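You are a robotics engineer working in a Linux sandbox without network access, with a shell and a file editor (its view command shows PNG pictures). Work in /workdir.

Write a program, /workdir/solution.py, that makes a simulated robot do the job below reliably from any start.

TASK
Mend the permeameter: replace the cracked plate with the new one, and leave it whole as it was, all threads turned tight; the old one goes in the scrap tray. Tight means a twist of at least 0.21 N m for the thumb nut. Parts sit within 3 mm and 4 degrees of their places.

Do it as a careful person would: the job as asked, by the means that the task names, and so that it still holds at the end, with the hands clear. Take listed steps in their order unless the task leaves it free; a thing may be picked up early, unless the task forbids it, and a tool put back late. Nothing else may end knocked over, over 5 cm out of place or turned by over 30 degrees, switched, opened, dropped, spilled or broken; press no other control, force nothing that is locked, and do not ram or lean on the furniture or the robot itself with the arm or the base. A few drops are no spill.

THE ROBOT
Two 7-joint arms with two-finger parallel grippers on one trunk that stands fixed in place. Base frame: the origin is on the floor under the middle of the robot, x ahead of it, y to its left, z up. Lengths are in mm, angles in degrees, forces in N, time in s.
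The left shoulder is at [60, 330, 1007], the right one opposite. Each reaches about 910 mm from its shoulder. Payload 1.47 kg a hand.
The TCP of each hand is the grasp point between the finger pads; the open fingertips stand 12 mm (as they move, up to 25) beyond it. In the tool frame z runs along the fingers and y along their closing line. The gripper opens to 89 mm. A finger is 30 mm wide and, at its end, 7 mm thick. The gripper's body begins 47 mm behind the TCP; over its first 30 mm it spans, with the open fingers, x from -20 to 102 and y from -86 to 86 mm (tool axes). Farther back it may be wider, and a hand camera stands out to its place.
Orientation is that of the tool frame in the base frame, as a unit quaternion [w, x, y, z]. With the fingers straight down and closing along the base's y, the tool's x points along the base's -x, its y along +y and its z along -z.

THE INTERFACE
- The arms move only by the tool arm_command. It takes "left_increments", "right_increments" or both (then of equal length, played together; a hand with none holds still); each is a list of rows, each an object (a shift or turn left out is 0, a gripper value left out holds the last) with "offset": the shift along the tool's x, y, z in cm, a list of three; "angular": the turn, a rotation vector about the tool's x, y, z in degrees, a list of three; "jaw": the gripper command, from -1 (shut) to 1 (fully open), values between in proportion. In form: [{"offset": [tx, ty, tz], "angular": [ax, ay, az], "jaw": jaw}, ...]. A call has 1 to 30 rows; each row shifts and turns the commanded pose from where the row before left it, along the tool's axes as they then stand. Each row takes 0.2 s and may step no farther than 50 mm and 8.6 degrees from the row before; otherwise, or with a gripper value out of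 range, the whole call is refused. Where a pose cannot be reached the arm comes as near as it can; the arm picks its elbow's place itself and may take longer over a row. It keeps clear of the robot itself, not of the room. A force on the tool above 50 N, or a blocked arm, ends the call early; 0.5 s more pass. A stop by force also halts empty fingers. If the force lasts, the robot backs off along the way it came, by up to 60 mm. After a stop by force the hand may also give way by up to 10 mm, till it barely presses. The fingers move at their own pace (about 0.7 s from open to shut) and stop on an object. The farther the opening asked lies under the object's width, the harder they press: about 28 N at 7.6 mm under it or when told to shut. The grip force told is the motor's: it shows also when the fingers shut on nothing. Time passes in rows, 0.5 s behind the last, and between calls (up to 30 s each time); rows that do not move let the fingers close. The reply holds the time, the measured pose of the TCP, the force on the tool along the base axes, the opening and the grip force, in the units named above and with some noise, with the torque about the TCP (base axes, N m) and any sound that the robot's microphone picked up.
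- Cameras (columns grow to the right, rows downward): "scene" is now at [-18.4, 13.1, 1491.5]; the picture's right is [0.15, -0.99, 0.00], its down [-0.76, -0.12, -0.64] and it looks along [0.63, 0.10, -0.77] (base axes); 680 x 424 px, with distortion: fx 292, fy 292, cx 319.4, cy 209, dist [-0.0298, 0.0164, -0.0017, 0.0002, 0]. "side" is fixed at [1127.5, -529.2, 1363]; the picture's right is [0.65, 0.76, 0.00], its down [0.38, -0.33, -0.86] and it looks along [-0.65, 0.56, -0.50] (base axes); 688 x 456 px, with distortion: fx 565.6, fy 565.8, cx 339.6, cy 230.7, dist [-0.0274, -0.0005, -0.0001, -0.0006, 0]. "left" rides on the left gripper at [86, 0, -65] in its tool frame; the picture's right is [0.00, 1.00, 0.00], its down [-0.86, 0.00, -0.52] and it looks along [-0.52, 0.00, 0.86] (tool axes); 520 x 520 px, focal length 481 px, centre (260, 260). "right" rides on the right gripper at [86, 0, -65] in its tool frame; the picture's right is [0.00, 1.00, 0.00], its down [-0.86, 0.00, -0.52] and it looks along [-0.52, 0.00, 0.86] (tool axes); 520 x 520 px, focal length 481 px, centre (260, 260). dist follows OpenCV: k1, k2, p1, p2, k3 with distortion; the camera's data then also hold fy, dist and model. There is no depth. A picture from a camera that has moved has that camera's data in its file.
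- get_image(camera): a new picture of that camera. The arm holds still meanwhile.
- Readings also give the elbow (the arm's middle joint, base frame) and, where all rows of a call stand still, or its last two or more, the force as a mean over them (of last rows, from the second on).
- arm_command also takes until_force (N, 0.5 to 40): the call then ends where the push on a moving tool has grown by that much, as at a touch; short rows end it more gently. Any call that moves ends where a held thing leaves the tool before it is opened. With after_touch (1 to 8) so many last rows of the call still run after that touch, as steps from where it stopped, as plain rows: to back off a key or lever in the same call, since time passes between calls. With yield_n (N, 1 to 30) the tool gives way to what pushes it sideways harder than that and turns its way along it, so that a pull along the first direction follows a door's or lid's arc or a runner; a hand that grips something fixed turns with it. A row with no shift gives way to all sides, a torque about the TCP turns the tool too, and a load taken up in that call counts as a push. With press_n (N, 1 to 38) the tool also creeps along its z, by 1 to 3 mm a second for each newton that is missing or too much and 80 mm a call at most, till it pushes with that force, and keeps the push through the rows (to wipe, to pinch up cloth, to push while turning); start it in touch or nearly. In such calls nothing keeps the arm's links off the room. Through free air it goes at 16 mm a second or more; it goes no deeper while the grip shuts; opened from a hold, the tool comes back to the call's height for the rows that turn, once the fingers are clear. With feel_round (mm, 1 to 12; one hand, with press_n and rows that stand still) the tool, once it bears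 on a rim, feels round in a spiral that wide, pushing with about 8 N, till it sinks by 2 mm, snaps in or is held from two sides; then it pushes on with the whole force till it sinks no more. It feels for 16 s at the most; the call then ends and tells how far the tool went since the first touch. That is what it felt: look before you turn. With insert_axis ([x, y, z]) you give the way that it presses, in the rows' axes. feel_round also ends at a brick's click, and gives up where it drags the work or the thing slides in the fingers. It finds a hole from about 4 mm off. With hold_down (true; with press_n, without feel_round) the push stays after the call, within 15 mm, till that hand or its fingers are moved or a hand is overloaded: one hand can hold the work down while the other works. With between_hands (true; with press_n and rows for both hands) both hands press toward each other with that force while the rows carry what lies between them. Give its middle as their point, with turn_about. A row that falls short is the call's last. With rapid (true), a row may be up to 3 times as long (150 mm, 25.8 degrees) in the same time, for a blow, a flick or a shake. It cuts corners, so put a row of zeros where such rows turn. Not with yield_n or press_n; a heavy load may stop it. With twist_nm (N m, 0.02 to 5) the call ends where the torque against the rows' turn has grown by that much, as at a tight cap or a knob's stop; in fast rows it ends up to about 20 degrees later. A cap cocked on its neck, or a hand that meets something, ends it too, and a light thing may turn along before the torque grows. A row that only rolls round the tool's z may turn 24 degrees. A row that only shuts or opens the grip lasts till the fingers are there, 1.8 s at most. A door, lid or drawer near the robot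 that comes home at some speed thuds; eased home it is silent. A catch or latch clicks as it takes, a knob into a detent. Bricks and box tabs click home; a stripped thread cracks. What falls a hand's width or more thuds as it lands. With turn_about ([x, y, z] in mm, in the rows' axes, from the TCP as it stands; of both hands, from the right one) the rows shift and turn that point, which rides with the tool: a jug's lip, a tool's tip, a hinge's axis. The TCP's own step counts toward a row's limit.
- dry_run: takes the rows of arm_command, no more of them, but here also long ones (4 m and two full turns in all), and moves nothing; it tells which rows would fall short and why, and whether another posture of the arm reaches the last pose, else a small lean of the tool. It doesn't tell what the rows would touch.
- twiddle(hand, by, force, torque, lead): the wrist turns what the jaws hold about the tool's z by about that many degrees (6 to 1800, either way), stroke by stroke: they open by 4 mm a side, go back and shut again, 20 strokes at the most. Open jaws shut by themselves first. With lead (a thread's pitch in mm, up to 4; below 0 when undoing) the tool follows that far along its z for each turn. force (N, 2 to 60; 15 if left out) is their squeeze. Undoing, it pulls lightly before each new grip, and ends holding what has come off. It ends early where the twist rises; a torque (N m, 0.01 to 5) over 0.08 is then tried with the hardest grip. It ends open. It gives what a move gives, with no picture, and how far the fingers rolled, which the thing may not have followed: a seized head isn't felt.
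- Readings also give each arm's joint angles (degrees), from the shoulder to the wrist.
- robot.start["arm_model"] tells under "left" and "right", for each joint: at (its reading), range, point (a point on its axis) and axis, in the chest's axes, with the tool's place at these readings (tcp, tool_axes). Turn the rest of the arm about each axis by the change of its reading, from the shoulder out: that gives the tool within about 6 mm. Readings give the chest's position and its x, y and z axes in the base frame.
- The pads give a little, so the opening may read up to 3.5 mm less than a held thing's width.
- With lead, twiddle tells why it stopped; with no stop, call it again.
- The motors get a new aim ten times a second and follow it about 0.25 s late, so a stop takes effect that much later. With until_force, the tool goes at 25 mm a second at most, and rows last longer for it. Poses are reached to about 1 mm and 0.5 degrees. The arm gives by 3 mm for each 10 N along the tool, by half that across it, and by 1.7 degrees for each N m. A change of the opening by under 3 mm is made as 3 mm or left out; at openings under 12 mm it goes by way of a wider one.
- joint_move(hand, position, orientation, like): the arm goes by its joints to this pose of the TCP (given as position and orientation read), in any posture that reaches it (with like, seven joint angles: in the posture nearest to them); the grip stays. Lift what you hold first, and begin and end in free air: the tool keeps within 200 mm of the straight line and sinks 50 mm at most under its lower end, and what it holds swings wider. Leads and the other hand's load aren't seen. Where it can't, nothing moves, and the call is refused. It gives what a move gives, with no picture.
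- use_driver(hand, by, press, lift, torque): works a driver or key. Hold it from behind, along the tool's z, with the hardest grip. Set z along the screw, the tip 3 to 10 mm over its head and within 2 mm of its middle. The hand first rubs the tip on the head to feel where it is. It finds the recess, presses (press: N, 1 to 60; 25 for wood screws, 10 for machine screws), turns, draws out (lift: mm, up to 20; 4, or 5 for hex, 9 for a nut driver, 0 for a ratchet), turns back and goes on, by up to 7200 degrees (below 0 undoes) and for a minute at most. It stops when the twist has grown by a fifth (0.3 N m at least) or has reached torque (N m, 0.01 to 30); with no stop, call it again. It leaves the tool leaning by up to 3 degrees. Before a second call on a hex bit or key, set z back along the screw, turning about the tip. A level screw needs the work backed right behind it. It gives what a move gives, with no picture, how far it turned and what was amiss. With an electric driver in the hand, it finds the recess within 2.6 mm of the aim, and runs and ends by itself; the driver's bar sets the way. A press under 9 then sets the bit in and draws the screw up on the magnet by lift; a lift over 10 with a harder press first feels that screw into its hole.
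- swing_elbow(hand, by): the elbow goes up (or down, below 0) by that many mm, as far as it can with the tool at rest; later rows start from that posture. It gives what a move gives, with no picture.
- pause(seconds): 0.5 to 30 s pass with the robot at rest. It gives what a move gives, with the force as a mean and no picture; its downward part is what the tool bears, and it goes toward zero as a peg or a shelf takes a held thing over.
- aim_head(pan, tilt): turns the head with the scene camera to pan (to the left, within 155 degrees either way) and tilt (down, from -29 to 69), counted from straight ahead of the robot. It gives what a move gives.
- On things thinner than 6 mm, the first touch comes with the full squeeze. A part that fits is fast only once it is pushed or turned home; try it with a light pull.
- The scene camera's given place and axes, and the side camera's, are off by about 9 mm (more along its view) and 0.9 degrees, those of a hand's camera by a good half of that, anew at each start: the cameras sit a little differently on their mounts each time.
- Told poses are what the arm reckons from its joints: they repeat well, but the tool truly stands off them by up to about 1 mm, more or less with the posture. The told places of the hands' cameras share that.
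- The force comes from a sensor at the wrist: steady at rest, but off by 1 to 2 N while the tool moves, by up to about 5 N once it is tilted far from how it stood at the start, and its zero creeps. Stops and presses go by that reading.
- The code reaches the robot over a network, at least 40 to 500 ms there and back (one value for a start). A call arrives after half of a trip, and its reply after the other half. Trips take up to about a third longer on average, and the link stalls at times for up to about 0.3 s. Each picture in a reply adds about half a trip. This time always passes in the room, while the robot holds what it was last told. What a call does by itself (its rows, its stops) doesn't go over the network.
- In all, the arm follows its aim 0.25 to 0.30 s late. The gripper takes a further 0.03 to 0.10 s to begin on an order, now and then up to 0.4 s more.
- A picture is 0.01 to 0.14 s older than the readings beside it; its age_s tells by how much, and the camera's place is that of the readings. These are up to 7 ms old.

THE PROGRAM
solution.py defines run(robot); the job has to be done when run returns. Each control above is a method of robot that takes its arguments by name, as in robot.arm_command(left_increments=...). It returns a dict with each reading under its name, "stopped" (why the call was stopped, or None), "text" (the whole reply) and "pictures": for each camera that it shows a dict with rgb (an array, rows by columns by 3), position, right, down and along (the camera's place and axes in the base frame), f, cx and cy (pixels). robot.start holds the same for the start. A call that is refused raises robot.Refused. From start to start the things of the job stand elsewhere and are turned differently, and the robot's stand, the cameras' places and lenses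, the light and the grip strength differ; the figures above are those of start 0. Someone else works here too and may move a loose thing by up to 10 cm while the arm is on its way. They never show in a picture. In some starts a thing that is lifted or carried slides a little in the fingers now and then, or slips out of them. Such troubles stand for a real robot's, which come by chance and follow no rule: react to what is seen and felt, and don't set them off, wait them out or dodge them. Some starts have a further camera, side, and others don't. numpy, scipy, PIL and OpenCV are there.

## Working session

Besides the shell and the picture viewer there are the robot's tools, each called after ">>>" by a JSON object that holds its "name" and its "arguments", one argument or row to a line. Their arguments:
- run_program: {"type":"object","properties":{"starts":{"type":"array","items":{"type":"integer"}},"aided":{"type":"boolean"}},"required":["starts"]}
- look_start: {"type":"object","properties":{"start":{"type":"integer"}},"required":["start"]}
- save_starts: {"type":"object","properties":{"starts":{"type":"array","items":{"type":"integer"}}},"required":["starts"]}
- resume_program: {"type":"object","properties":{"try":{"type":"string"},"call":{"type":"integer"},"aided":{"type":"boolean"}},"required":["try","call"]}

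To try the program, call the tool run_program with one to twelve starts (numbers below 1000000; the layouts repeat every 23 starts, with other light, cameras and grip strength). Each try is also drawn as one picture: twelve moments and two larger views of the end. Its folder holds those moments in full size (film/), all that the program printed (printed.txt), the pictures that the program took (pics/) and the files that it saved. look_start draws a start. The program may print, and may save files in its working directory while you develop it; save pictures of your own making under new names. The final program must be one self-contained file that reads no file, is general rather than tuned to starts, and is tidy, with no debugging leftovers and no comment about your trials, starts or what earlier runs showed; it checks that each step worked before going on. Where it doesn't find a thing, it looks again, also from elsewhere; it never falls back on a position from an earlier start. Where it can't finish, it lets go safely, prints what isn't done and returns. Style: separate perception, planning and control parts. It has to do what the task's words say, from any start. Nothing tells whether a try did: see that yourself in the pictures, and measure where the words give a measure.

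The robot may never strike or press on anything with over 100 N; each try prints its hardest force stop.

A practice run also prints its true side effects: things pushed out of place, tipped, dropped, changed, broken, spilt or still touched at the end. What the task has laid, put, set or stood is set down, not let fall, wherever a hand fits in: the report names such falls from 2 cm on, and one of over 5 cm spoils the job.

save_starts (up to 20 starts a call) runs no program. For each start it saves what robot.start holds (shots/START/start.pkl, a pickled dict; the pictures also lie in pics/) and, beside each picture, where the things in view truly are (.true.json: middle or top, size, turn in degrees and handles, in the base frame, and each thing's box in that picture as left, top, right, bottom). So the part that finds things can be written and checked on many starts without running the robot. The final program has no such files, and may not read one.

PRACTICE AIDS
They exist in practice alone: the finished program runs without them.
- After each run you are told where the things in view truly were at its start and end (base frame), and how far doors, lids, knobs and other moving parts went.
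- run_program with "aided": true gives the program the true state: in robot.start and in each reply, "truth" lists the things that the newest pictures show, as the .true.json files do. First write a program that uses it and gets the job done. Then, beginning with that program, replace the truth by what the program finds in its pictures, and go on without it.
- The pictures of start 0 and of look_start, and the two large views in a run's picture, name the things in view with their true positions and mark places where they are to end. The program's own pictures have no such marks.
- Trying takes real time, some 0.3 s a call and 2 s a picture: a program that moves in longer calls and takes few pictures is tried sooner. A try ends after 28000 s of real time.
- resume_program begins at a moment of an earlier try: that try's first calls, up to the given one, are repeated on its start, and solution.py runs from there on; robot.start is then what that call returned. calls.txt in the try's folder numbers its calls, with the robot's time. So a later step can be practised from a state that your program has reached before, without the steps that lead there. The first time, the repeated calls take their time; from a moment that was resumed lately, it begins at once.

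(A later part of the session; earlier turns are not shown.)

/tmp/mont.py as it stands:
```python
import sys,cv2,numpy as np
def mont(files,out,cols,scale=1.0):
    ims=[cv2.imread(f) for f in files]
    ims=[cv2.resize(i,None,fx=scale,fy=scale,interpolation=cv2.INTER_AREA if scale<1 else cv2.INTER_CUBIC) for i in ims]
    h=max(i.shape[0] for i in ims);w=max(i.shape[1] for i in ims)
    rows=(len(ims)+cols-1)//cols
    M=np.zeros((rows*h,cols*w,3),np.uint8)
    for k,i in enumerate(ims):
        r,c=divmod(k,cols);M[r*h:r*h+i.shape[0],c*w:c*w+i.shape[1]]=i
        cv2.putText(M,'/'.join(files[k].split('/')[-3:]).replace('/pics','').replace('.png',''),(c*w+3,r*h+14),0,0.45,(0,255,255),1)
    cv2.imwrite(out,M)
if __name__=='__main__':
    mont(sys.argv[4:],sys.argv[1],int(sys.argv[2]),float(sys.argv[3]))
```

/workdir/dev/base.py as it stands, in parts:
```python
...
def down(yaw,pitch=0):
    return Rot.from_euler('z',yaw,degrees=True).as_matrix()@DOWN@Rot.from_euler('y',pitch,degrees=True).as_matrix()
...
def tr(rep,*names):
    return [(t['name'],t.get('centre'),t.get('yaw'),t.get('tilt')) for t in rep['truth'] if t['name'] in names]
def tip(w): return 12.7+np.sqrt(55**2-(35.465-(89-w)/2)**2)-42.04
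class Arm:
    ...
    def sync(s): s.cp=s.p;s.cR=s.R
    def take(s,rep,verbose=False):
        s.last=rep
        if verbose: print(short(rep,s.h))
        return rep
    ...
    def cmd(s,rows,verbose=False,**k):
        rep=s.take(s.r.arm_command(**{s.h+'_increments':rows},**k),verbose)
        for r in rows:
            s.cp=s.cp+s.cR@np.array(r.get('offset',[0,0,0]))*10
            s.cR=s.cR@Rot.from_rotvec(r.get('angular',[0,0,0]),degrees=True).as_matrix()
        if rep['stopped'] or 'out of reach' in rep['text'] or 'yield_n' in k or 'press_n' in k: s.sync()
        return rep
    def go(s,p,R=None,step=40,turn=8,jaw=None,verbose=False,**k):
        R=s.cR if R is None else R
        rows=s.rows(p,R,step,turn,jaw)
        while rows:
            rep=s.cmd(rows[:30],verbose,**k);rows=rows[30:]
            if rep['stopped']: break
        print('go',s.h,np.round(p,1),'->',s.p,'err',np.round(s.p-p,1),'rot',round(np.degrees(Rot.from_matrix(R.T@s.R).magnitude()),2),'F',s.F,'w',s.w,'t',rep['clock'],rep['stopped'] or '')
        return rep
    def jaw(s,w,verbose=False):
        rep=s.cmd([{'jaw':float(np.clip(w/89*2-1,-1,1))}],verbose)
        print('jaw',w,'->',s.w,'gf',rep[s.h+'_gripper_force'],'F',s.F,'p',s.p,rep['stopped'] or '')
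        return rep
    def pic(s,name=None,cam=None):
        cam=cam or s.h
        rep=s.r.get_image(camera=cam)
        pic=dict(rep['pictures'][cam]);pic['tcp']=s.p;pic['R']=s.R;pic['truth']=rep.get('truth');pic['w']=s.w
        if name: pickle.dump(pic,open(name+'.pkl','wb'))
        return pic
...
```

View /workdir/view/a.png

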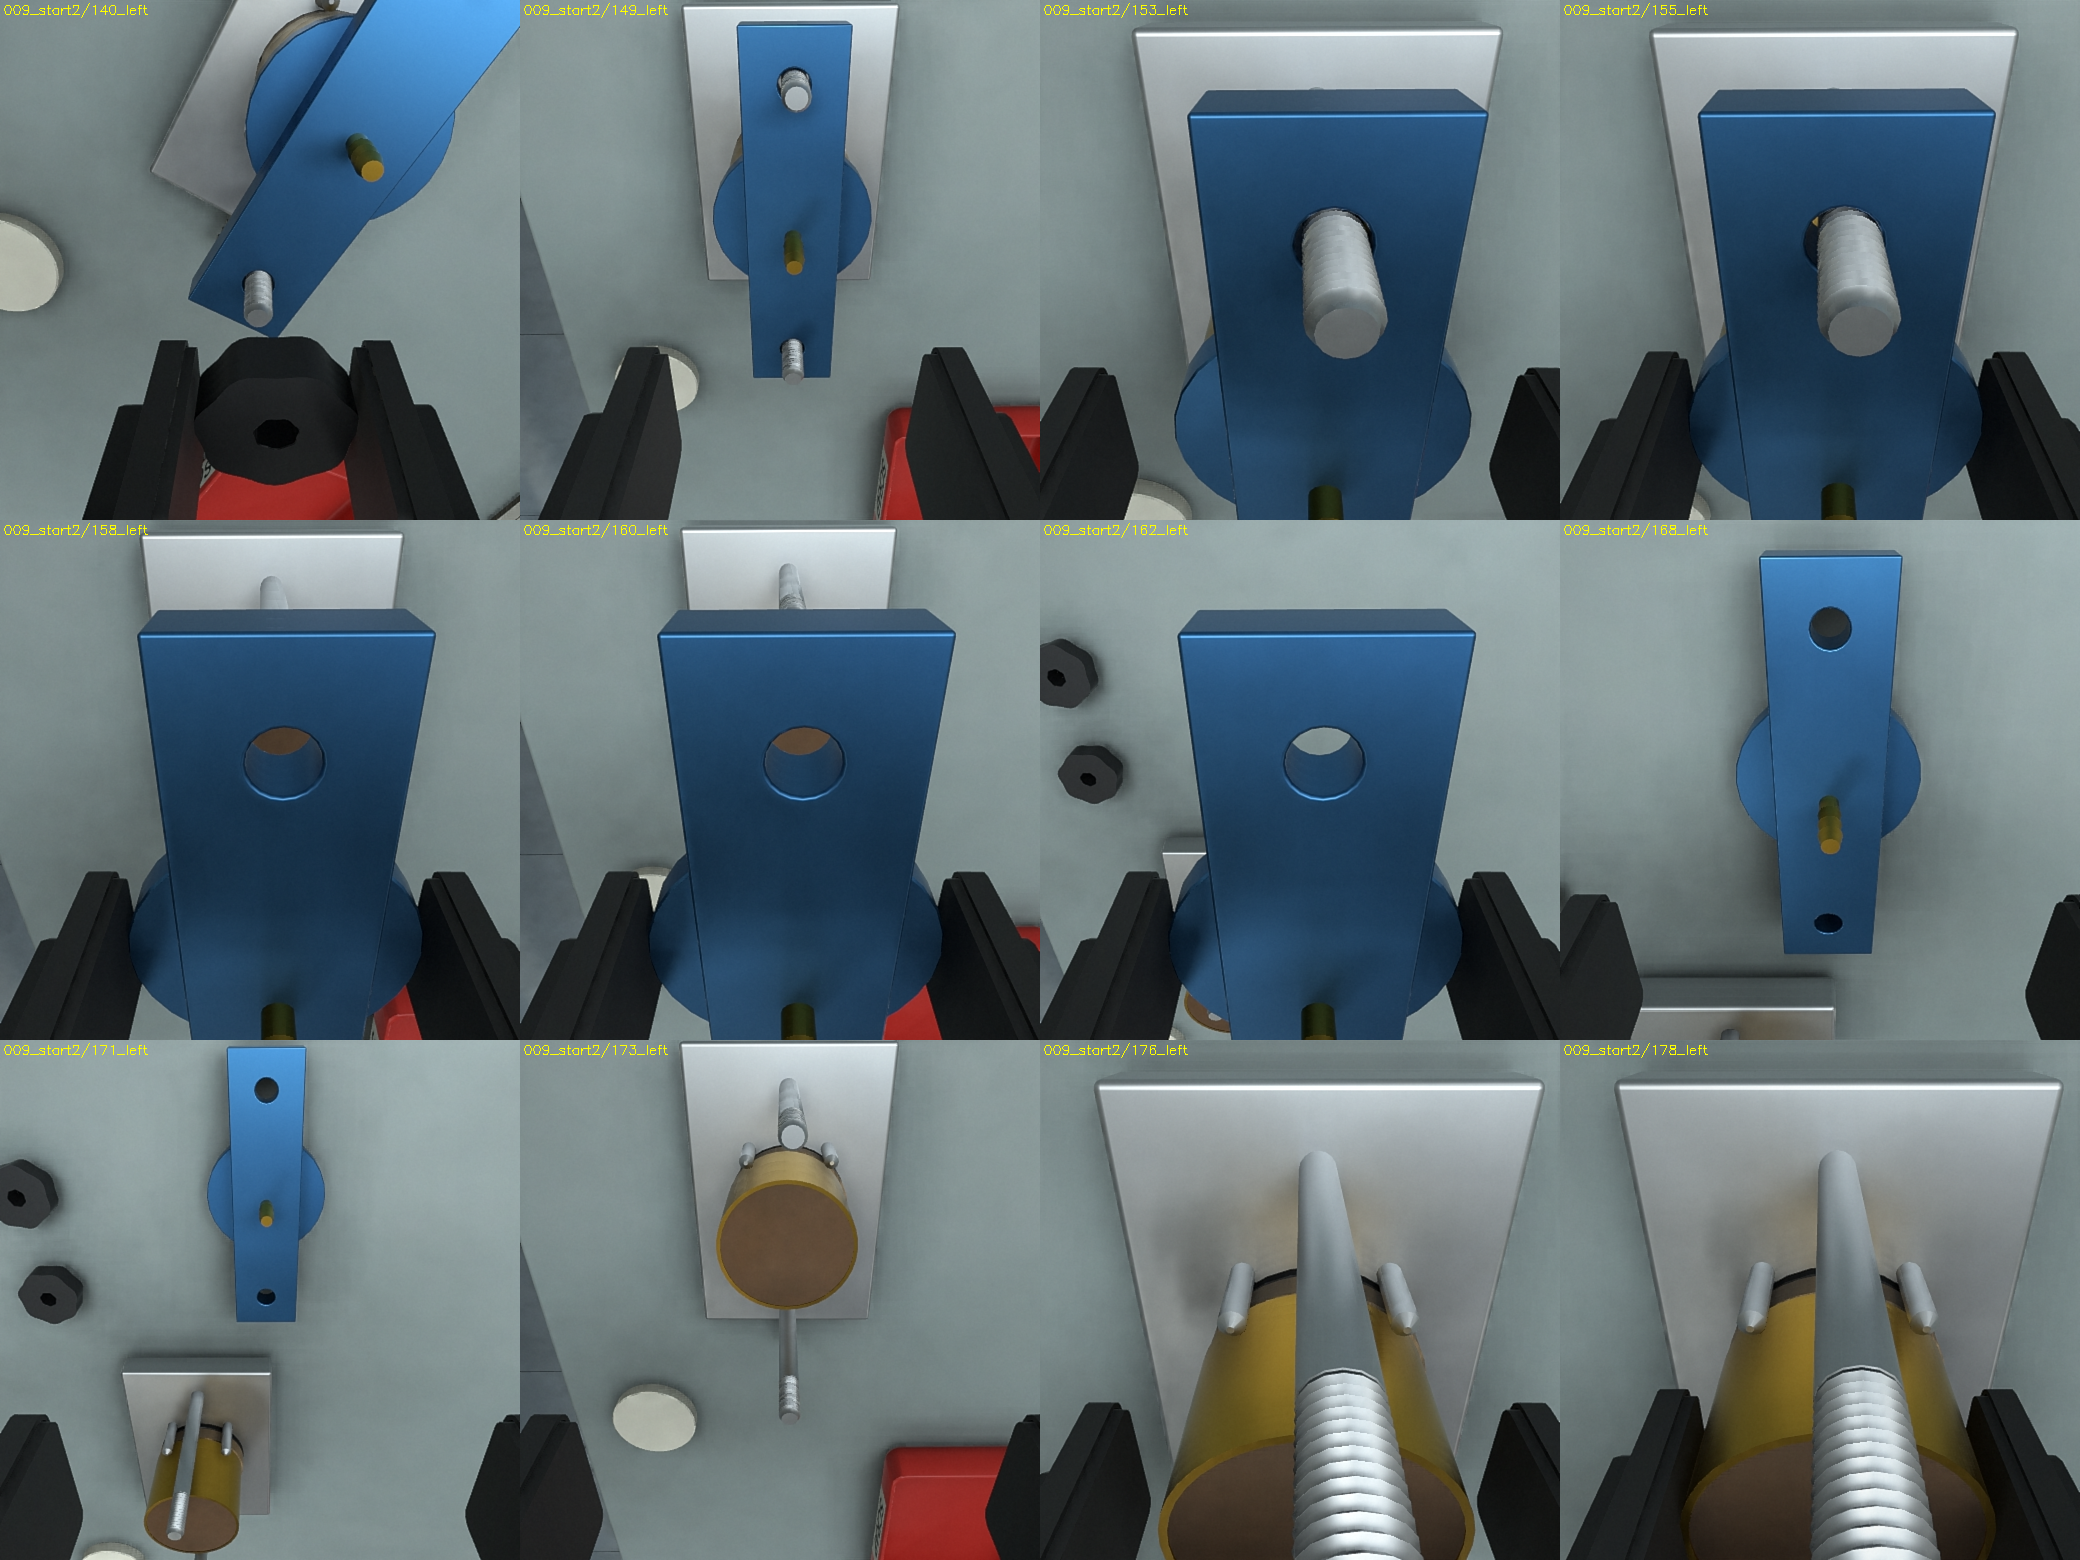

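View /workdir/view/b.png

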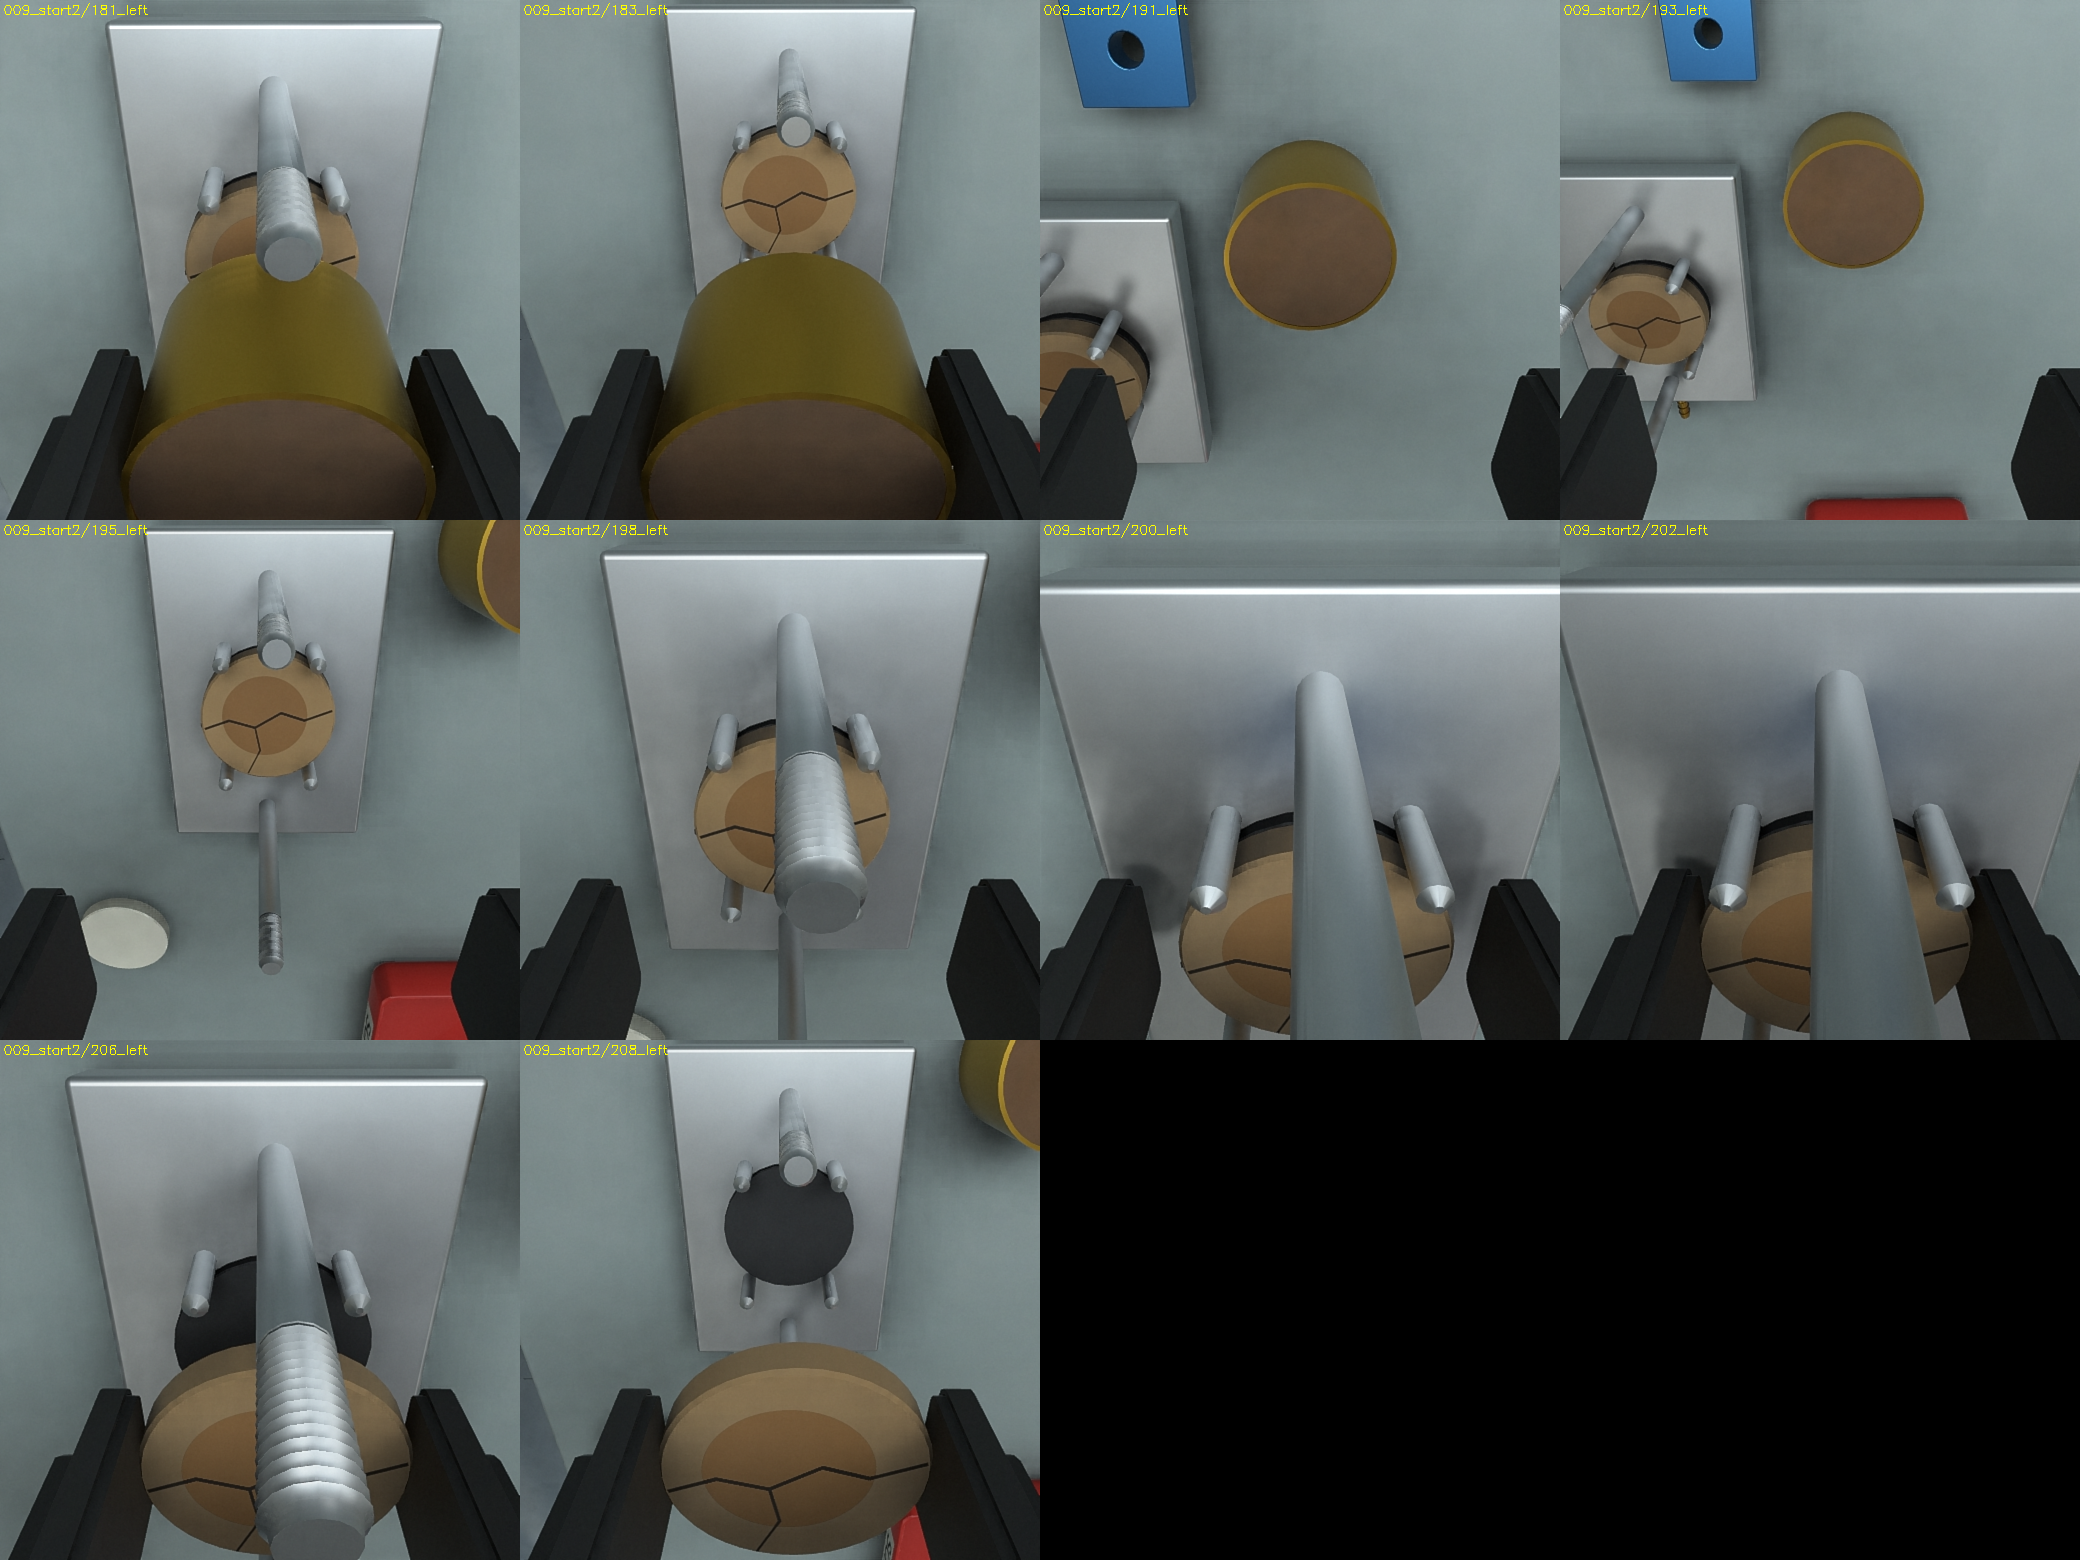

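```bash
cd /workdir/dev; cat >> base.py <<'E'
    def fine(s,p,R=None,tol=0.35):
        R=s.cR if R is None else R
        p=np.array(p,float)
        s.go(p,R)
        for k in range(3):
            s.cmd([{}]);s.sync()
            if np.linalg.norm(s.p-p)<tol*1.5 and Rot.from_matrix(R.T@s.R).magnitude()<0.006: break
            s.go(p,R)
        s.cp=p;s.cR=R
ALL=('thumb nut','cell base','cell head','brass soil ring','cracked plate','new plate')
def weigh(L):
    L.take(L.r.pause(seconds=0.5),True)
E
cat > e6.py <<'E'
def run(robot):
    L=Arm(robot,'left')
    c=np.array([635.2,89.2,0]);Z=np.array([0,0,1.]);R=down(269)
    L.go([520,60,900],R);L.go([520,60,775]);L.go([520,60,755],step=2,until_force=2);L.jaw(70)
    L.go([520,60,900],R);L.pic('a0')
    L.go([547,-64,900],R);L.pic('a1');L.go([547,-64,830],R);L.pic('a2')
    L.fine([547,-64,741+tip(54)],R);L.jaw(20);L.pic('a3')
    L.go([547,-64,900],R);L.pic('a4');L.go(c+900*Z,R);L.pic('a5')
    L.fine(c+818*Z+[1.5,1.5,0],R);L.pic('a6')
    L.go(c+780*Z+[1.5,1.5,0],step=2,until_force=5,verbose=True);weigh(L);L.pic('a7')
    print(tr(L.last,*ALL))
    L.jaw(66);L.go(c+900*Z,R);L.pic('a8')
    L.go([730,150,900],R);L.jaw(70);L.fine([730,150,759+tip(54)],R);L.jaw(20)
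    L.go([730,150,900],R);L.go(c+900*Z,R);L.pic('a9');L.fine(c+835*Z+[-1.5,1.5,0],R)
    L.go(c+805*Z+[-1.5,1.5,0],step=2,until_force=5,verbose=True);weigh(L);L.pic('b0')
    print(tr(L.last,*ALL))
    L.jaw(66);L.go(c+900*Z,R);L.pic('b1')
    L.go([679.3,260,900],R);L.jaw(50);L.fine([679.3,260,751.5+tip(32)],R);L.pic('b2');L.jaw(10);L.pic('b3')
    L.go([679.3,260,910],R);L.go(c+910*Z,R);L.pic('b4');L.fine(c+882*Z,R);L.pic('b5')
    L.go(c+840*Z,step=2,until_force=5,verbose=True);weigh(L);L.pic('b6')
    print(tr(L.last,*ALL))
    L.jaw(50);L.go(c+920*Z,R);L.pic('b7')
    L.go([561,207,920],R);L.go([561,207,830],R);L.pic('b8');L.fine([561,207,743.5+tip(32)],R);L.jaw(10);L.pic('b9')
    L.go([561,207,905],R);L.go([636.2,139.2,905],R);L.pic('c0')
    L.fine([636.2,139.2,882],R);L.pic('c1')
    L.go([636.2,139.2,860],step=1,until_force=3,verbose=True);weigh(L);L.pic('c2')
    print(tr(L.last,*ALL))
E
cat base.py e6.py > ../solution.py; tail -2 ../runs/009_start2/calls.txt
```

```text
177 430.6 s arm_command
178 430.8 s get_image
```

>>> {"name": "resume_program", "arguments": {
  "try": "009_start2",
  "call": 177,
  "aided": true
}}

```text
start 2: the program ran to its end; ended at 547 s after 102 calls; force stops 0; side effects: wj cell nut1 is still touched; picture: runs/010_start2/film.png
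truly, at the start (base frame, mm): cell base middle [636.0, 80.0, 795.0], turned -91.0 degrees; new plate middle [547.0, -64.0, 744.0], turned -99.0 degrees; brass soil ring middle [636.0, 90.0, 791.0], turned -91.0 degrees; cell head middle [636.0, 90.0, 832.0], turned -91.0 degrees; thumb nut middle [637.0, 140.0, 841.0], turned -91.0 degrees; thumb nut middle [635.0, 40.0, 841.0], turned -91.0 degrees; cracked plate middle [636.0, 90.0, 766.0], turned -91.0 degrees; scrap top [760.0, -170.0, 744.0], turned -90.0 degrees
truly, at the end (base frame, mm): cell base middle [635.0, 79.0, 795.0], turned -91.0 degrees; new plate middle [636.0, 89.0, 766.0], turned -100.0 degrees; brass soil ring middle [635.0, 90.0, 791.0], turned -90.0 degrees; cell head middle [636.0, 89.0, 832.0], turned -91.0 degrees; thumb nut middle [559.0, 263.0, 748.0], turned -35.0 degrees; thumb nut middle [636.0, 139.0, 848.0], turned -53.0 degrees; cracked plate middle [521.0, 60.0, 744.0], turned -84.0 degrees; scrap top [760.0, -170.0, 744.0], turned -90.0 degrees; scrap tray middle [760.0, -170.0, 754.0], turned -90.0 degrees; cell leaflet middle [1009.0, -5.0, 873.0], turned -85.0 degrees
> [634.7  89.4 919.2] err [-0.5  0.2 -0.8] rot 0.48 F [ 0.5 -0.9 -0.5] w 49.5 t 524.3 
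go left [561 207 920] -> [559.4 206.7 919.5] err [-1.6 -0.3 -0.5] rot 0.51 F [ 0.4 -0.8 -0.1] w 49.5 t 526.2 
go left [561 207 830] -> [560.6 207.4 829.2] err [-0.4  0.4 -0.8] rot 0.39 F [ 0.3 -0.8 -0.3] w 49.5 t 527.6 
go left [561.  207.  768.7] -> [560.  207.5 768.2] err [-1.   0.5 -0.5] rot 0.25 F [ 0.4 -0.9  0. ] w 49.5 t 529.2 
go left [561.  207.  768.7] -> [561.  206.1 768.5] err [ 0.  -0.9 -0.2] rot 0.39 F [ 0.1 -0.9  0. ] w 49.5 t 531.1 
go left [561.  207.  768.7] -> [561.4 207.2 768.4] err [ 0.4  0.2 -0.3] rot 0.33 F [ 0.3 -0.8 -0.1] w 49.5 t 533.0 
jaw 10 -> 31.5 gf 27.7 F [ 0.2 -0.9  0.1] p [561.3 207.1 768.4] 
go left [561 207 905] -> [561.7 207.7 905.5] err [0.7 0.7 0.5] rot 0.21 F [ 0.4 -0.5 -0.1] w 31.5 t 537.3 
go left [636.2 139.2 905. ] -> [637.1 139.1 905.5] err [ 0.9 -0.1  0.5] rot 0.21 F [ 0.8 -0.9  0.3] w 31.5 t 538.6 
go left [636.2 139.2 882. ] -> [636.6 139.7 882. ] err [0.4 0.5 0. ] rot 0.27 F [ 0.4 -0.7 -0.2] w 31.5 t 539.9 
clock: 544.9 | position: [636.2, 139.4, 869.1] | orientation: [0.001, 0.715, 0.7, 0.001] | wrist_force: [0.5, -1.1, 0.5] | moment: [0.14, 0.05, 0.0] | grip_width: 31.5 | gripper_force: 27.6 | joint angles: [66.4, 61.0, -75.9, 85.9, 59.5, 79.7, 75.8] | elbow: [212.0, 110.0, 1138.1] | left joints allow a turn about the tool's z of: [270.0, -100.0] | stopped in row 15 (left hand): the force on the tool changed by as much as was asked; the commanded pose now lies on the row's line, as far along as the tool got
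go left [636.2 139.2 860. ] -> [636.2 139.4 869.1] err [0.  0.2 9.1] rot 0.27 F [ 0.5 -1.1  0.5] w 31.5 t 544.9 stopped in row 15 (left hand): the force on the tool changed by as much as was asked; the commanded pose now lies on the row's line, as far along as the tool got
clock: 546.1 | position: [636.2, 139.4, 869.1] | orientation: [0.001, 0.715, 0.7, 0.001] | wrist_force: [0.5, -1.0, 0.4] | mean force: [0.53, -1.0, 0.46] | moment: [0.13, 0.06, 0.0] | grip_width: 31.5 | gripper_force: 28.1 | joint angles: [66.4, 61.0, -75.9, 85.9, 59.5, 79.7, 75.8] | elbow: [212.0, 110.0, 1138.1]
[('cell base', [635.0, 79.0, 795.0], -91.0, 0), ('new plate', [636.0, 89.0, 766.0], -100.0, 0), ('brass soil ring', [635.0, 90.0, 791.0], -90.0, 0), ('cell head', [636.0, 89.0, 832.0], -91.0, 0), ('thumb nut', [559.0, 263.0, 748.0], -35.0, 0), ('thumb nut', [636.0, 139.0, 848.0], -53.0, 0), ('cracked plate', [521.0, 60.0, 744.0], -84.0, 0)]
```

```bash
cd /workdir; cut -c1-400 runs/010_start2/printed.txt; python3 /tmp/mont.py view/a.png 4 1.0 $(ls runs/010_start2/pics/*_left.png | tail -23 | head -12);python3 /tmp/mont.py view/b.png 4 1.0 $(ls runs/010_start2/pics/*_left.png | tail -11); tail -3 runs/010_start2/calls.txt
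```

```text
go left [520  60 900] -> [519.7  59.8 899.8] err [-0.3 -0.2 -0.2] rot 0.16 F [ 0.2 -0.9 -0.6] w 53.7 t 432.1 
go left [520  60 775] -> [520.4  61.2 774.2] err [ 0.4  1.2 -0.8] rot 0.12 F [ 0.2 -0.8 -0.4] w 53.7 t 433.8 
go left [520  60 755] -> [520.6  59.8 763.4] err [ 0.6 -0.2  8.4] rot 0.12 F [ 0.5 -0.6  0. ] w 53.7 t 436.0 stopped in row 7 (left hand): the force on the tool changed by as much as was asked; the commanded pose now lies on the row's line, as far along as the tool got
jaw 70 -> 70.5 gf 0.0 F [ 0.1 -0.5 -0.1] p [521.   60.8 763.4] 
go left [520  60 900] -> [519.7  60.  900.2] err [-0.3  0.   0.2] rot 0.21 F [ 0.2 -0.6  0. ] w 70.5 t 438.7 
go left [547 -64 900] -> [547.3 -63.3 899.5] err [ 0.3  0.7 -0.5] rot 0.33 F [ 0.4 -0.7 -0.1] w 70.5 t 440.6 
go left [547 -64 830] -> [547.5 -63.2 830. ] err [0.5 0.8 0. ] rot 0.16 F [ 0.  -0.6 -0.1] w 70.5 t 442.2 
go left [547.  -64.  763.6] -> [548.  -63.2 764.4] err [1.  0.8 0.8] rot 0.18 F [ 0.3 -0.7  0.4] w 70.5 t 443.8 
go left [547.  -64.  763.6] -> [546.5 -65.2 763.6] err [-0.5 -1.2 -0. ] rot 0.18 F [ 0.2 -1.2 -0.4] w 70.5 t 445.6 
go left [547.  -64.  763.6] -> [547.  -63.9 762.8] err [ 0.   0.1 -0.8] rot 0.12 F [ 0.2 -0.6 -0.1] w 70.5 t 447.5 
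go left [547.  -64.  763.6] -> [546.8 -63.7 763.8] err [-0.2  0.3  0.2] rot 0.12 F [ 0.2 -0.6  0. ] w 70.5 t 449.4 
jaw 20 -> 53.1 gf 28.0 F [ 0.3 -0.7  0.1] p [546.5 -64.3 764.2] 
go left [547 -64 900] -> [546.8 -63.7 900.2] err [-0.2  0.3  0.2] rot 0.26 F [-0.1 -0.9 -0.1] w 53.1 t 452.6 
go left [635.2  89.2 900. ] -> [636.1  88.9 899.9] err [ 0.9 -0.3 -0.1] rot 0.26 F [ 0.4 -1.  -0.2] w 53.1 t 454.9 
go left [636.7  90.7 818. ] -> [637.1  90.7 817.6] err [ 0.4  0.  -0.4] rot 0.2 F [ 0.4 -0.7 -0.2] w 53.1 t 456.5 
go left [636.7  90.7 818. ] -> [637.   90.3 817.8] err [ 0.3 -0.4 -0.2] rot 0.26 F [ 0.4 -0.7 -0.3] w 53.1 t 458.4 
go left [636.7  90.7 818. ] -> [637.   91.4 817.9] err [ 0.3  0.7 -0.1] rot 0.73 F [ 0.1 -0.5 -0.3] w 53.1 t 460.3 
go left [636.7  90.7 818. ] -> [635.6  90.7 818.6] err [-1.1  0.   0.6] rot 0.33 F [ 0.4 -0.7 -0.4] w 53.1 t 462.2 
clock: 467.1 | position: [636.3, 90.3, 786.2] | orientation: [0.002, 0.713, 0.701, 0.002] | wrist_force: [0.1, -0.4, 0.5] | moment: [0.08, 0.06, 0.01] | grip_width: 53.1 | gripper_force: 28.2 | joint angles: [67.2, 69.7, -71.2, 83.5, 67.0, 74.6, 79.3] | elbow: [214.2, 90.1, 1092.8] | left joints allow a turn about the tool's z of: [310.0, -90.0] | stopped in row 19 (left hand): the force on the to
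go left [636.7  90.7 780. ] -> [636.3  90.3 786.2] err [-0.4 -0.4  6.2] rot 0.33 F [ 0.1 -0.4  0.5] w 53.1 t 467.1 stopped in row 19 (left hand): the force on the tool changed by as much as was asked; the commanded pose now lies on the row's line, as far along as the tool got
clock: 468.3 | position: [636.3, 90.2, 786.2] | orientation: [0.002, 0.713, 0.701, 0.002] | wrist_force: [0.2, -0.2, 0.0] | mean force: [0.16, -0.26, 0.2] | moment: [0.06, 0.07, 0.0] | grip_width: 53.1 | gripper_force: 27.8 | joint angles: [67.2, 69.7, -71.2, 83.5, 67.0, 74.6, 79.3] | elbow: [214.2, 90.1, 1092.8]
[('cell base', [635.0, 79.0, 795.0], -91.0, 0), ('new plate', [636.0, 89.0, 767.0], -100.0, 1), ('brass soil ring', [730.0, 150.0, 760.0], -91.0, 0), ('cell head', [679.0, 260.0, 761.0], -91.0, 0), ('thumb nut', [559.0, 263.0, 748.0], -35.0, 0), ('cracked plate', [521.0, 60.0, 744.0], -84.0, 0)]
jaw 66 -> 66.0 gf 0.1 F [ 0.2 -0.4  0. ] p [636.3  90.2 786.2] 
go left [635.2  89.2 900. ] -> [635.   88.5 899.5] err [-0.2 -0.7 -0.5] rot 0.34 F [ 0.2 -0.7 -0.1] w 66.0 t 471.4 
go left [730 150 900] -> [730.4 147.9 900.2] err [ 0.4 -2.1  0.2] rot 0.39 F [ 0.2 -0.7 -0.4] w 66.0 t 473.8 
jaw 70 -> 69.9 gf 0.0 F [ 0.2 -0.5  0.1] p [730.8 149.4 899.3] 
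go left [730.  150.  781.6] -> [729.9 149.8 781.6] err [-0.1 -0.2 -0. ] rot 0.37 F [ 0.1 -1.   0.1] w 69.9 t 477.4 
go left [730.  150.  781.6] -> [730.4 149.9 781.6] err [ 0.4 -0.1 -0. ] rot 0.31 F [ 0.3 -0.9  0.3] w 69.9 t 479.2 
jaw 20 -> 54.0 gf 27.6 F [ 0.  -0.8  0.1] p [730.2 149.7 781.6] 
go left [730 150 900] -> [730.5 150.5 899.8] err [ 0.5  0.5 -0.2] rot 0.42 F [ 0.  -0.8 -1.7] w 54.0 t 482.8 
go left [635.2  89.2 900. ] -> [635.5  91.6 900.4] err [0.3 2.4 0.4] rot 0.34 F [-0.4  0.4 -2.5] w 54.0 t 484.1 
go left [633.7  90.7 835. ] -> [634.3  90.7 835.3] err [0.6 0.  0.3] rot 0.29 F [ 0.1 -0.7 -2.8] w 54.0 t 485.8 
go left [633.7  90.7 835. ] -> [633.2  90.6 834.7] err [-0.5 -0.1 -0.3] rot 0.39 F [ 0.3 -0.9 -2.7] w 54.0 t 487.7 
go left [633.7  90.7 835. ] -> [633.4  91.  835. ] err [-0.3  0.3  0. ] rot 0.29 F [ 0.1 -1.  -2.3] w 54.0 t 489.5 
clock: 493.9 | position: [634.2, 89.1, 812.6] | orientation: [0.0, 0.714, 0.7, -0.002] | wrist_force: [1.0, -1.5, -1.7] | moment: [0.1, 0.05, 0.01] | grip_width: 54.0 | gripper_force: 27.9 | joint angles: [67.4, 67.2, -72.3, 83.0, 64.6, 76.9, 80.0] | elbow: [212.0, 94.2, 1106.0] | left joints allow a turn about the tool's z of: [310.0, -90.0] | stopped in row 13 (left hand): the force on the tool 
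go left [633.7  90.7 805. ] -> [634.2  89.1 812.6] err [ 0.5 -1.6  7.6] rot 0.27 F [ 1.  -1.5 -1.7] w 54.0 t 493.9 stopped in row 13 (left hand): the force on the tool changed by as much as was asked; the commanded pose now lies on the row's line, as far along as the tool got
clock: 495.1 | position: [634.4, 89.3, 812.8] | orientation: [0.001, 0.714, 0.7, -0.003] | wrist_force: [1.1, -3.3, -2.2] | mean force: [1.02, -2.71, -2.06] | moment: [0.05, 0.04, 0.03] | grip_width: 54.0 | gripper_force: 27.2 | joint angles: [67.4, 67.1, -72.3, 83.0, 64.6, 76.9, 79.9] | elbow: [212.0, 94.2, 1106.0]
[('cell base', [635.0, 79.0, 795.0], -91.0, 0), ('new plate', [636.0, 89.0, 766.0], -100.0, 0), ('brass soil ring', [634.0, 89.0, 791.0], -91.0, 0), ('cell head', [679.0, 260.0, 761.0], -91.0, 0), ('thumb nut', [559.0, 263.0, 748.0], -35.0, 0), ('cracked plate', [521.0, 60.0, 744.0], -84.0, 0)]
jaw 66 -> 66.3 gf 0.1 F [ 0.2 -1.   0.1] p [633.7  91.  812.6] 
go left [635.2  89.2 900. ] -> [634.9  90.7 899.8] err [-0.3  1.5 -0.2] rot 0.71 F [ 0.2 -0.7 -0.2] w 66.3 t 497.9 
go left [679.3 260.  900. ] -> [677.9 260.5 900.6] err [-1.4  0.5  0.6] rot 0.03 F [ 0.3 -1.3  0.5] w 66.3 t 500.0 
jaw 50 -> 50.4 gf 0.0 F [ 0.5 -0.9  0.1] p [678.2 261.2 900.7] 
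go left [679.3 260.  776.7] -> [678.2 262.2 777.8] err [-1.1  2.2  1.1] rot 0.22 F [ 0.5 -0.8  0.6] w 50.4 t 502.7 
go left [679.3 260.  776.7] -> [678.7 259.7 776.5] err [-0.6 -0.3 -0.2] rot 0.25 F [ 0.6 -0.9  0.3] w 50.4 t 504.6 
jaw 10 -> 32.1 gf 27.7 F [ 0.9 -0.5  0.2] p [679.2 259.7 776.8] 
go left [679.3 260.  910. ] -> [678.4 259.5 909.6] err [-0.9 -0.5 -0.4] rot 0.22 F [ 0.  -1.1 -1.6] w 32.1 t 508.9 
go left [635.2  89.2 910. ] -> [635.8  89.3 909.7] err [ 0.6  0.1 -0.3] rot 0.44 F [ 1.   0.  -1.5] w 32.1 t 510.6 
go left [635.2  89.2 882. ] -> [635.2  88.8 881.6] err [ 0.  -0.4 -0.4] rot 0.22 F [ 0.2 -0.8 -1.9] w 32.1 t 512.1 
go left [635.2  89.2 882. ] -> [635.5  88.9 881.9] err [ 0.3 -0.3 -0.1] rot 0.22 F [ 0.3 -0.6 -1.6] w 32.1 t 514.0 
clock: 520.3 | position: [635.8, 89.0, 847.7] | orientation: [-0.001, 0.714, 0.7, 0.0] | wrist_force: [0.4, -0.5, -1.2] | moment: [0.09, 0.06, 0.01] | grip_width: 32.1 | gripper_force: 27.5 | joint angles: [67.4, 64.7, -74.3, 81.3, 62.0, 79.9, 81.0] | elbow: [210.8, 98.9, 1118.9] | left joints allow a turn about the tool's z of: [280.0, -90.0] | stopped in row 20 (left hand): the force on the tool
go left [635.2  89.2 840. ] -> [635.8  89.  847.7] err [ 0.6 -0.2  7.7] rot 0.18 F [ 0.4 -0.5 -1.2] w 32.1 t 520.3 stopped in row 20 (left hand): the force on the tool changed by as much as was asked; the commanded pose now lies on the row's line, as far along as the tool got
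clock: 521.5 | position: [636.0, 88.7, 847.7] | orientation: [-0.001, 0.715, 0.699, 0.001] | wrist_force: [0.4, -0.5, -0.5] | mean force: [0.38, -0.57, -1.05] | moment: [0.07, 0.04, 0.01] | grip_width: 32.1 | gripper_force: 27.9 | joint angles: [67.4, 64.7, -74.3, 81.2, 62.1, 79.8, 81.0] | elbow: [210.8, 98.9, 1118.9]
[('cell base', [635.0, 79.0, 795.0], -91.0, 0), ('new plate', [636.0, 89.0, 766.0], -100.0, 0), ('brass soil ring', [635.0, 89.0, 791.0], -90.0, 0), ('cell head', [636.0, 89.0, 832.0], -91.0, 0), ('thumb nut', [559.0, 263.0, 748.0], -35.0, 0), ('cracked plate', [521.0, 60.0, 744.0], -84.0, 0)]
jaw 50 -> 49.5 gf 0.0 F [ 0.3 -0.5  0.6] p [636.   88.7 847.7] 
go left [635.2  89.2 920. ] -> [634.7  89.4 919.2] err [-0.5  0.2 -0.8] rot 0.48 F [ 0.5 -0.9 -0.5] w 49.5 t 524.3 
go left [561 207 920] -> [559.4 206.7 919.5] err [-1.6 -0.3 -0.5] rot 0.51 F [ 0.4 -0.8 -0.1] w 49.5 t 526.2 
go left [561 207 830] -> [560.6 207.4 829.2] err [-0.4  0.4 -0.8] rot 0.39 F [ 0.3 -0.8 -0.3] w 49.5 t 527.6 
go left [561.  207.  768.7] -> [560.  207.5 768.2] err [-1.   0.5 -0.5] rot 0.25 F [ 0.4 -0.9  0. ] w 49.5 t 529.2 
go left [561.  207.  768.7] -> [561.  206.1 768.5] err [ 0.  -0.9 -0.2] rot 0.39 F [ 0.1 -0.9  0. ] w 49.5 t 531.1 
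go left [561.  207.  768.7] -> [561.4 207.2 768.4] err [ 0.4  0.2 -0.3] rot 0.33 F [ 0.3 -0.8 -0.1] w 49.5 t 533.0 
jaw 10 -> 31.5 gf 27.7 F [ 0.2 -0.9  0.1] p [561.3 207.1 768.4] 
go left [561 207 905] -> [561.7 207.7 905.5] err [0.7 0.7 0.5] rot 0.21 F [ 0.4 -0.5 -0.1] w 31.5 t 537.3 
go left [636.2 139.2 905. ] -> [637.1 139.1 905.5] err [ 0.9 -0.1  0.5] rot 0.21 F [ 0.8 -0.9  0.3] w 31.5 t 538.6 
go left [636.2 139.2 882. ] -> [636.6 139.7 882. ] err [0.4 0.5 0. ] rot 0.27 F [ 0.4 -0.7 -0.2] w 31.5 t 539.9 
clock: 544.9 | position: [636.2, 139.4, 869.1] | orientation: [0.001, 0.715, 0.7, 0.001] | wrist_force: [0.5, -1.1, 0.5] | moment: [0.14, 0.05, 0.0] | grip_width: 31.5 | gripper_force: 27.6 | joint angles: [66.4, 61.0, -75.9, 85.9, 59.5, 79.7, 75.8] | elbow: [212.0, 110.0, 1138.1] | left joints allow a turn about the tool's z of: [270.0, -100.0] | stopped in row 15 (left hand): the force on the to
go left [636.2 139.2 860. ] -> [636.2 139.4 869.1] err [0.  0.2 9.1] rot 0.27 F [ 0.5 -1.1  0.5] w 31.5 t 544.9 stopped in row 15 (left hand): the force on the tool changed by as much as was asked; the commanded pose now lies on the row's line, as far along as the tool got
clock: 546.1 | position: [636.2, 139.4, 869.1] | orientation: [0.001, 0.715, 0.7, 0.001] | wrist_force: [0.5, -1.0, 0.4] | mean force: [0.53, -1.0, 0.46] | moment: [0.13, 0.06, 0.0] | grip_width: 31.5 | gripper_force: 28.1 | joint angles: [66.4, 61.0, -75.9, 85.9, 59.5, 79.7, 75.8] | elbow: [212.0, 110.0, 1138.1]
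[('cell base', [635.0, 79.0, 795.0], -91.0, 0), ('new plate', [636.0, 89.0, 766.0], -100.0, 0), ('brass soil ring', [635.0, 90.0, 791.0], -90.0, 0), ('cell head', [636.0, 89.0, 832.0], -91.0, 0), ('thumb nut', [559.0, 263.0, 748.0], -35.0, 0), ('thumb nut', [636.0, 139.0, 848.0], -53.0, 0), ('cracked plate', [521.0, 60.0, 744.0], -84.0, 0)]
277 544.9 s arm_command
278 546.1 s pause
279 546.4 s get_image
```

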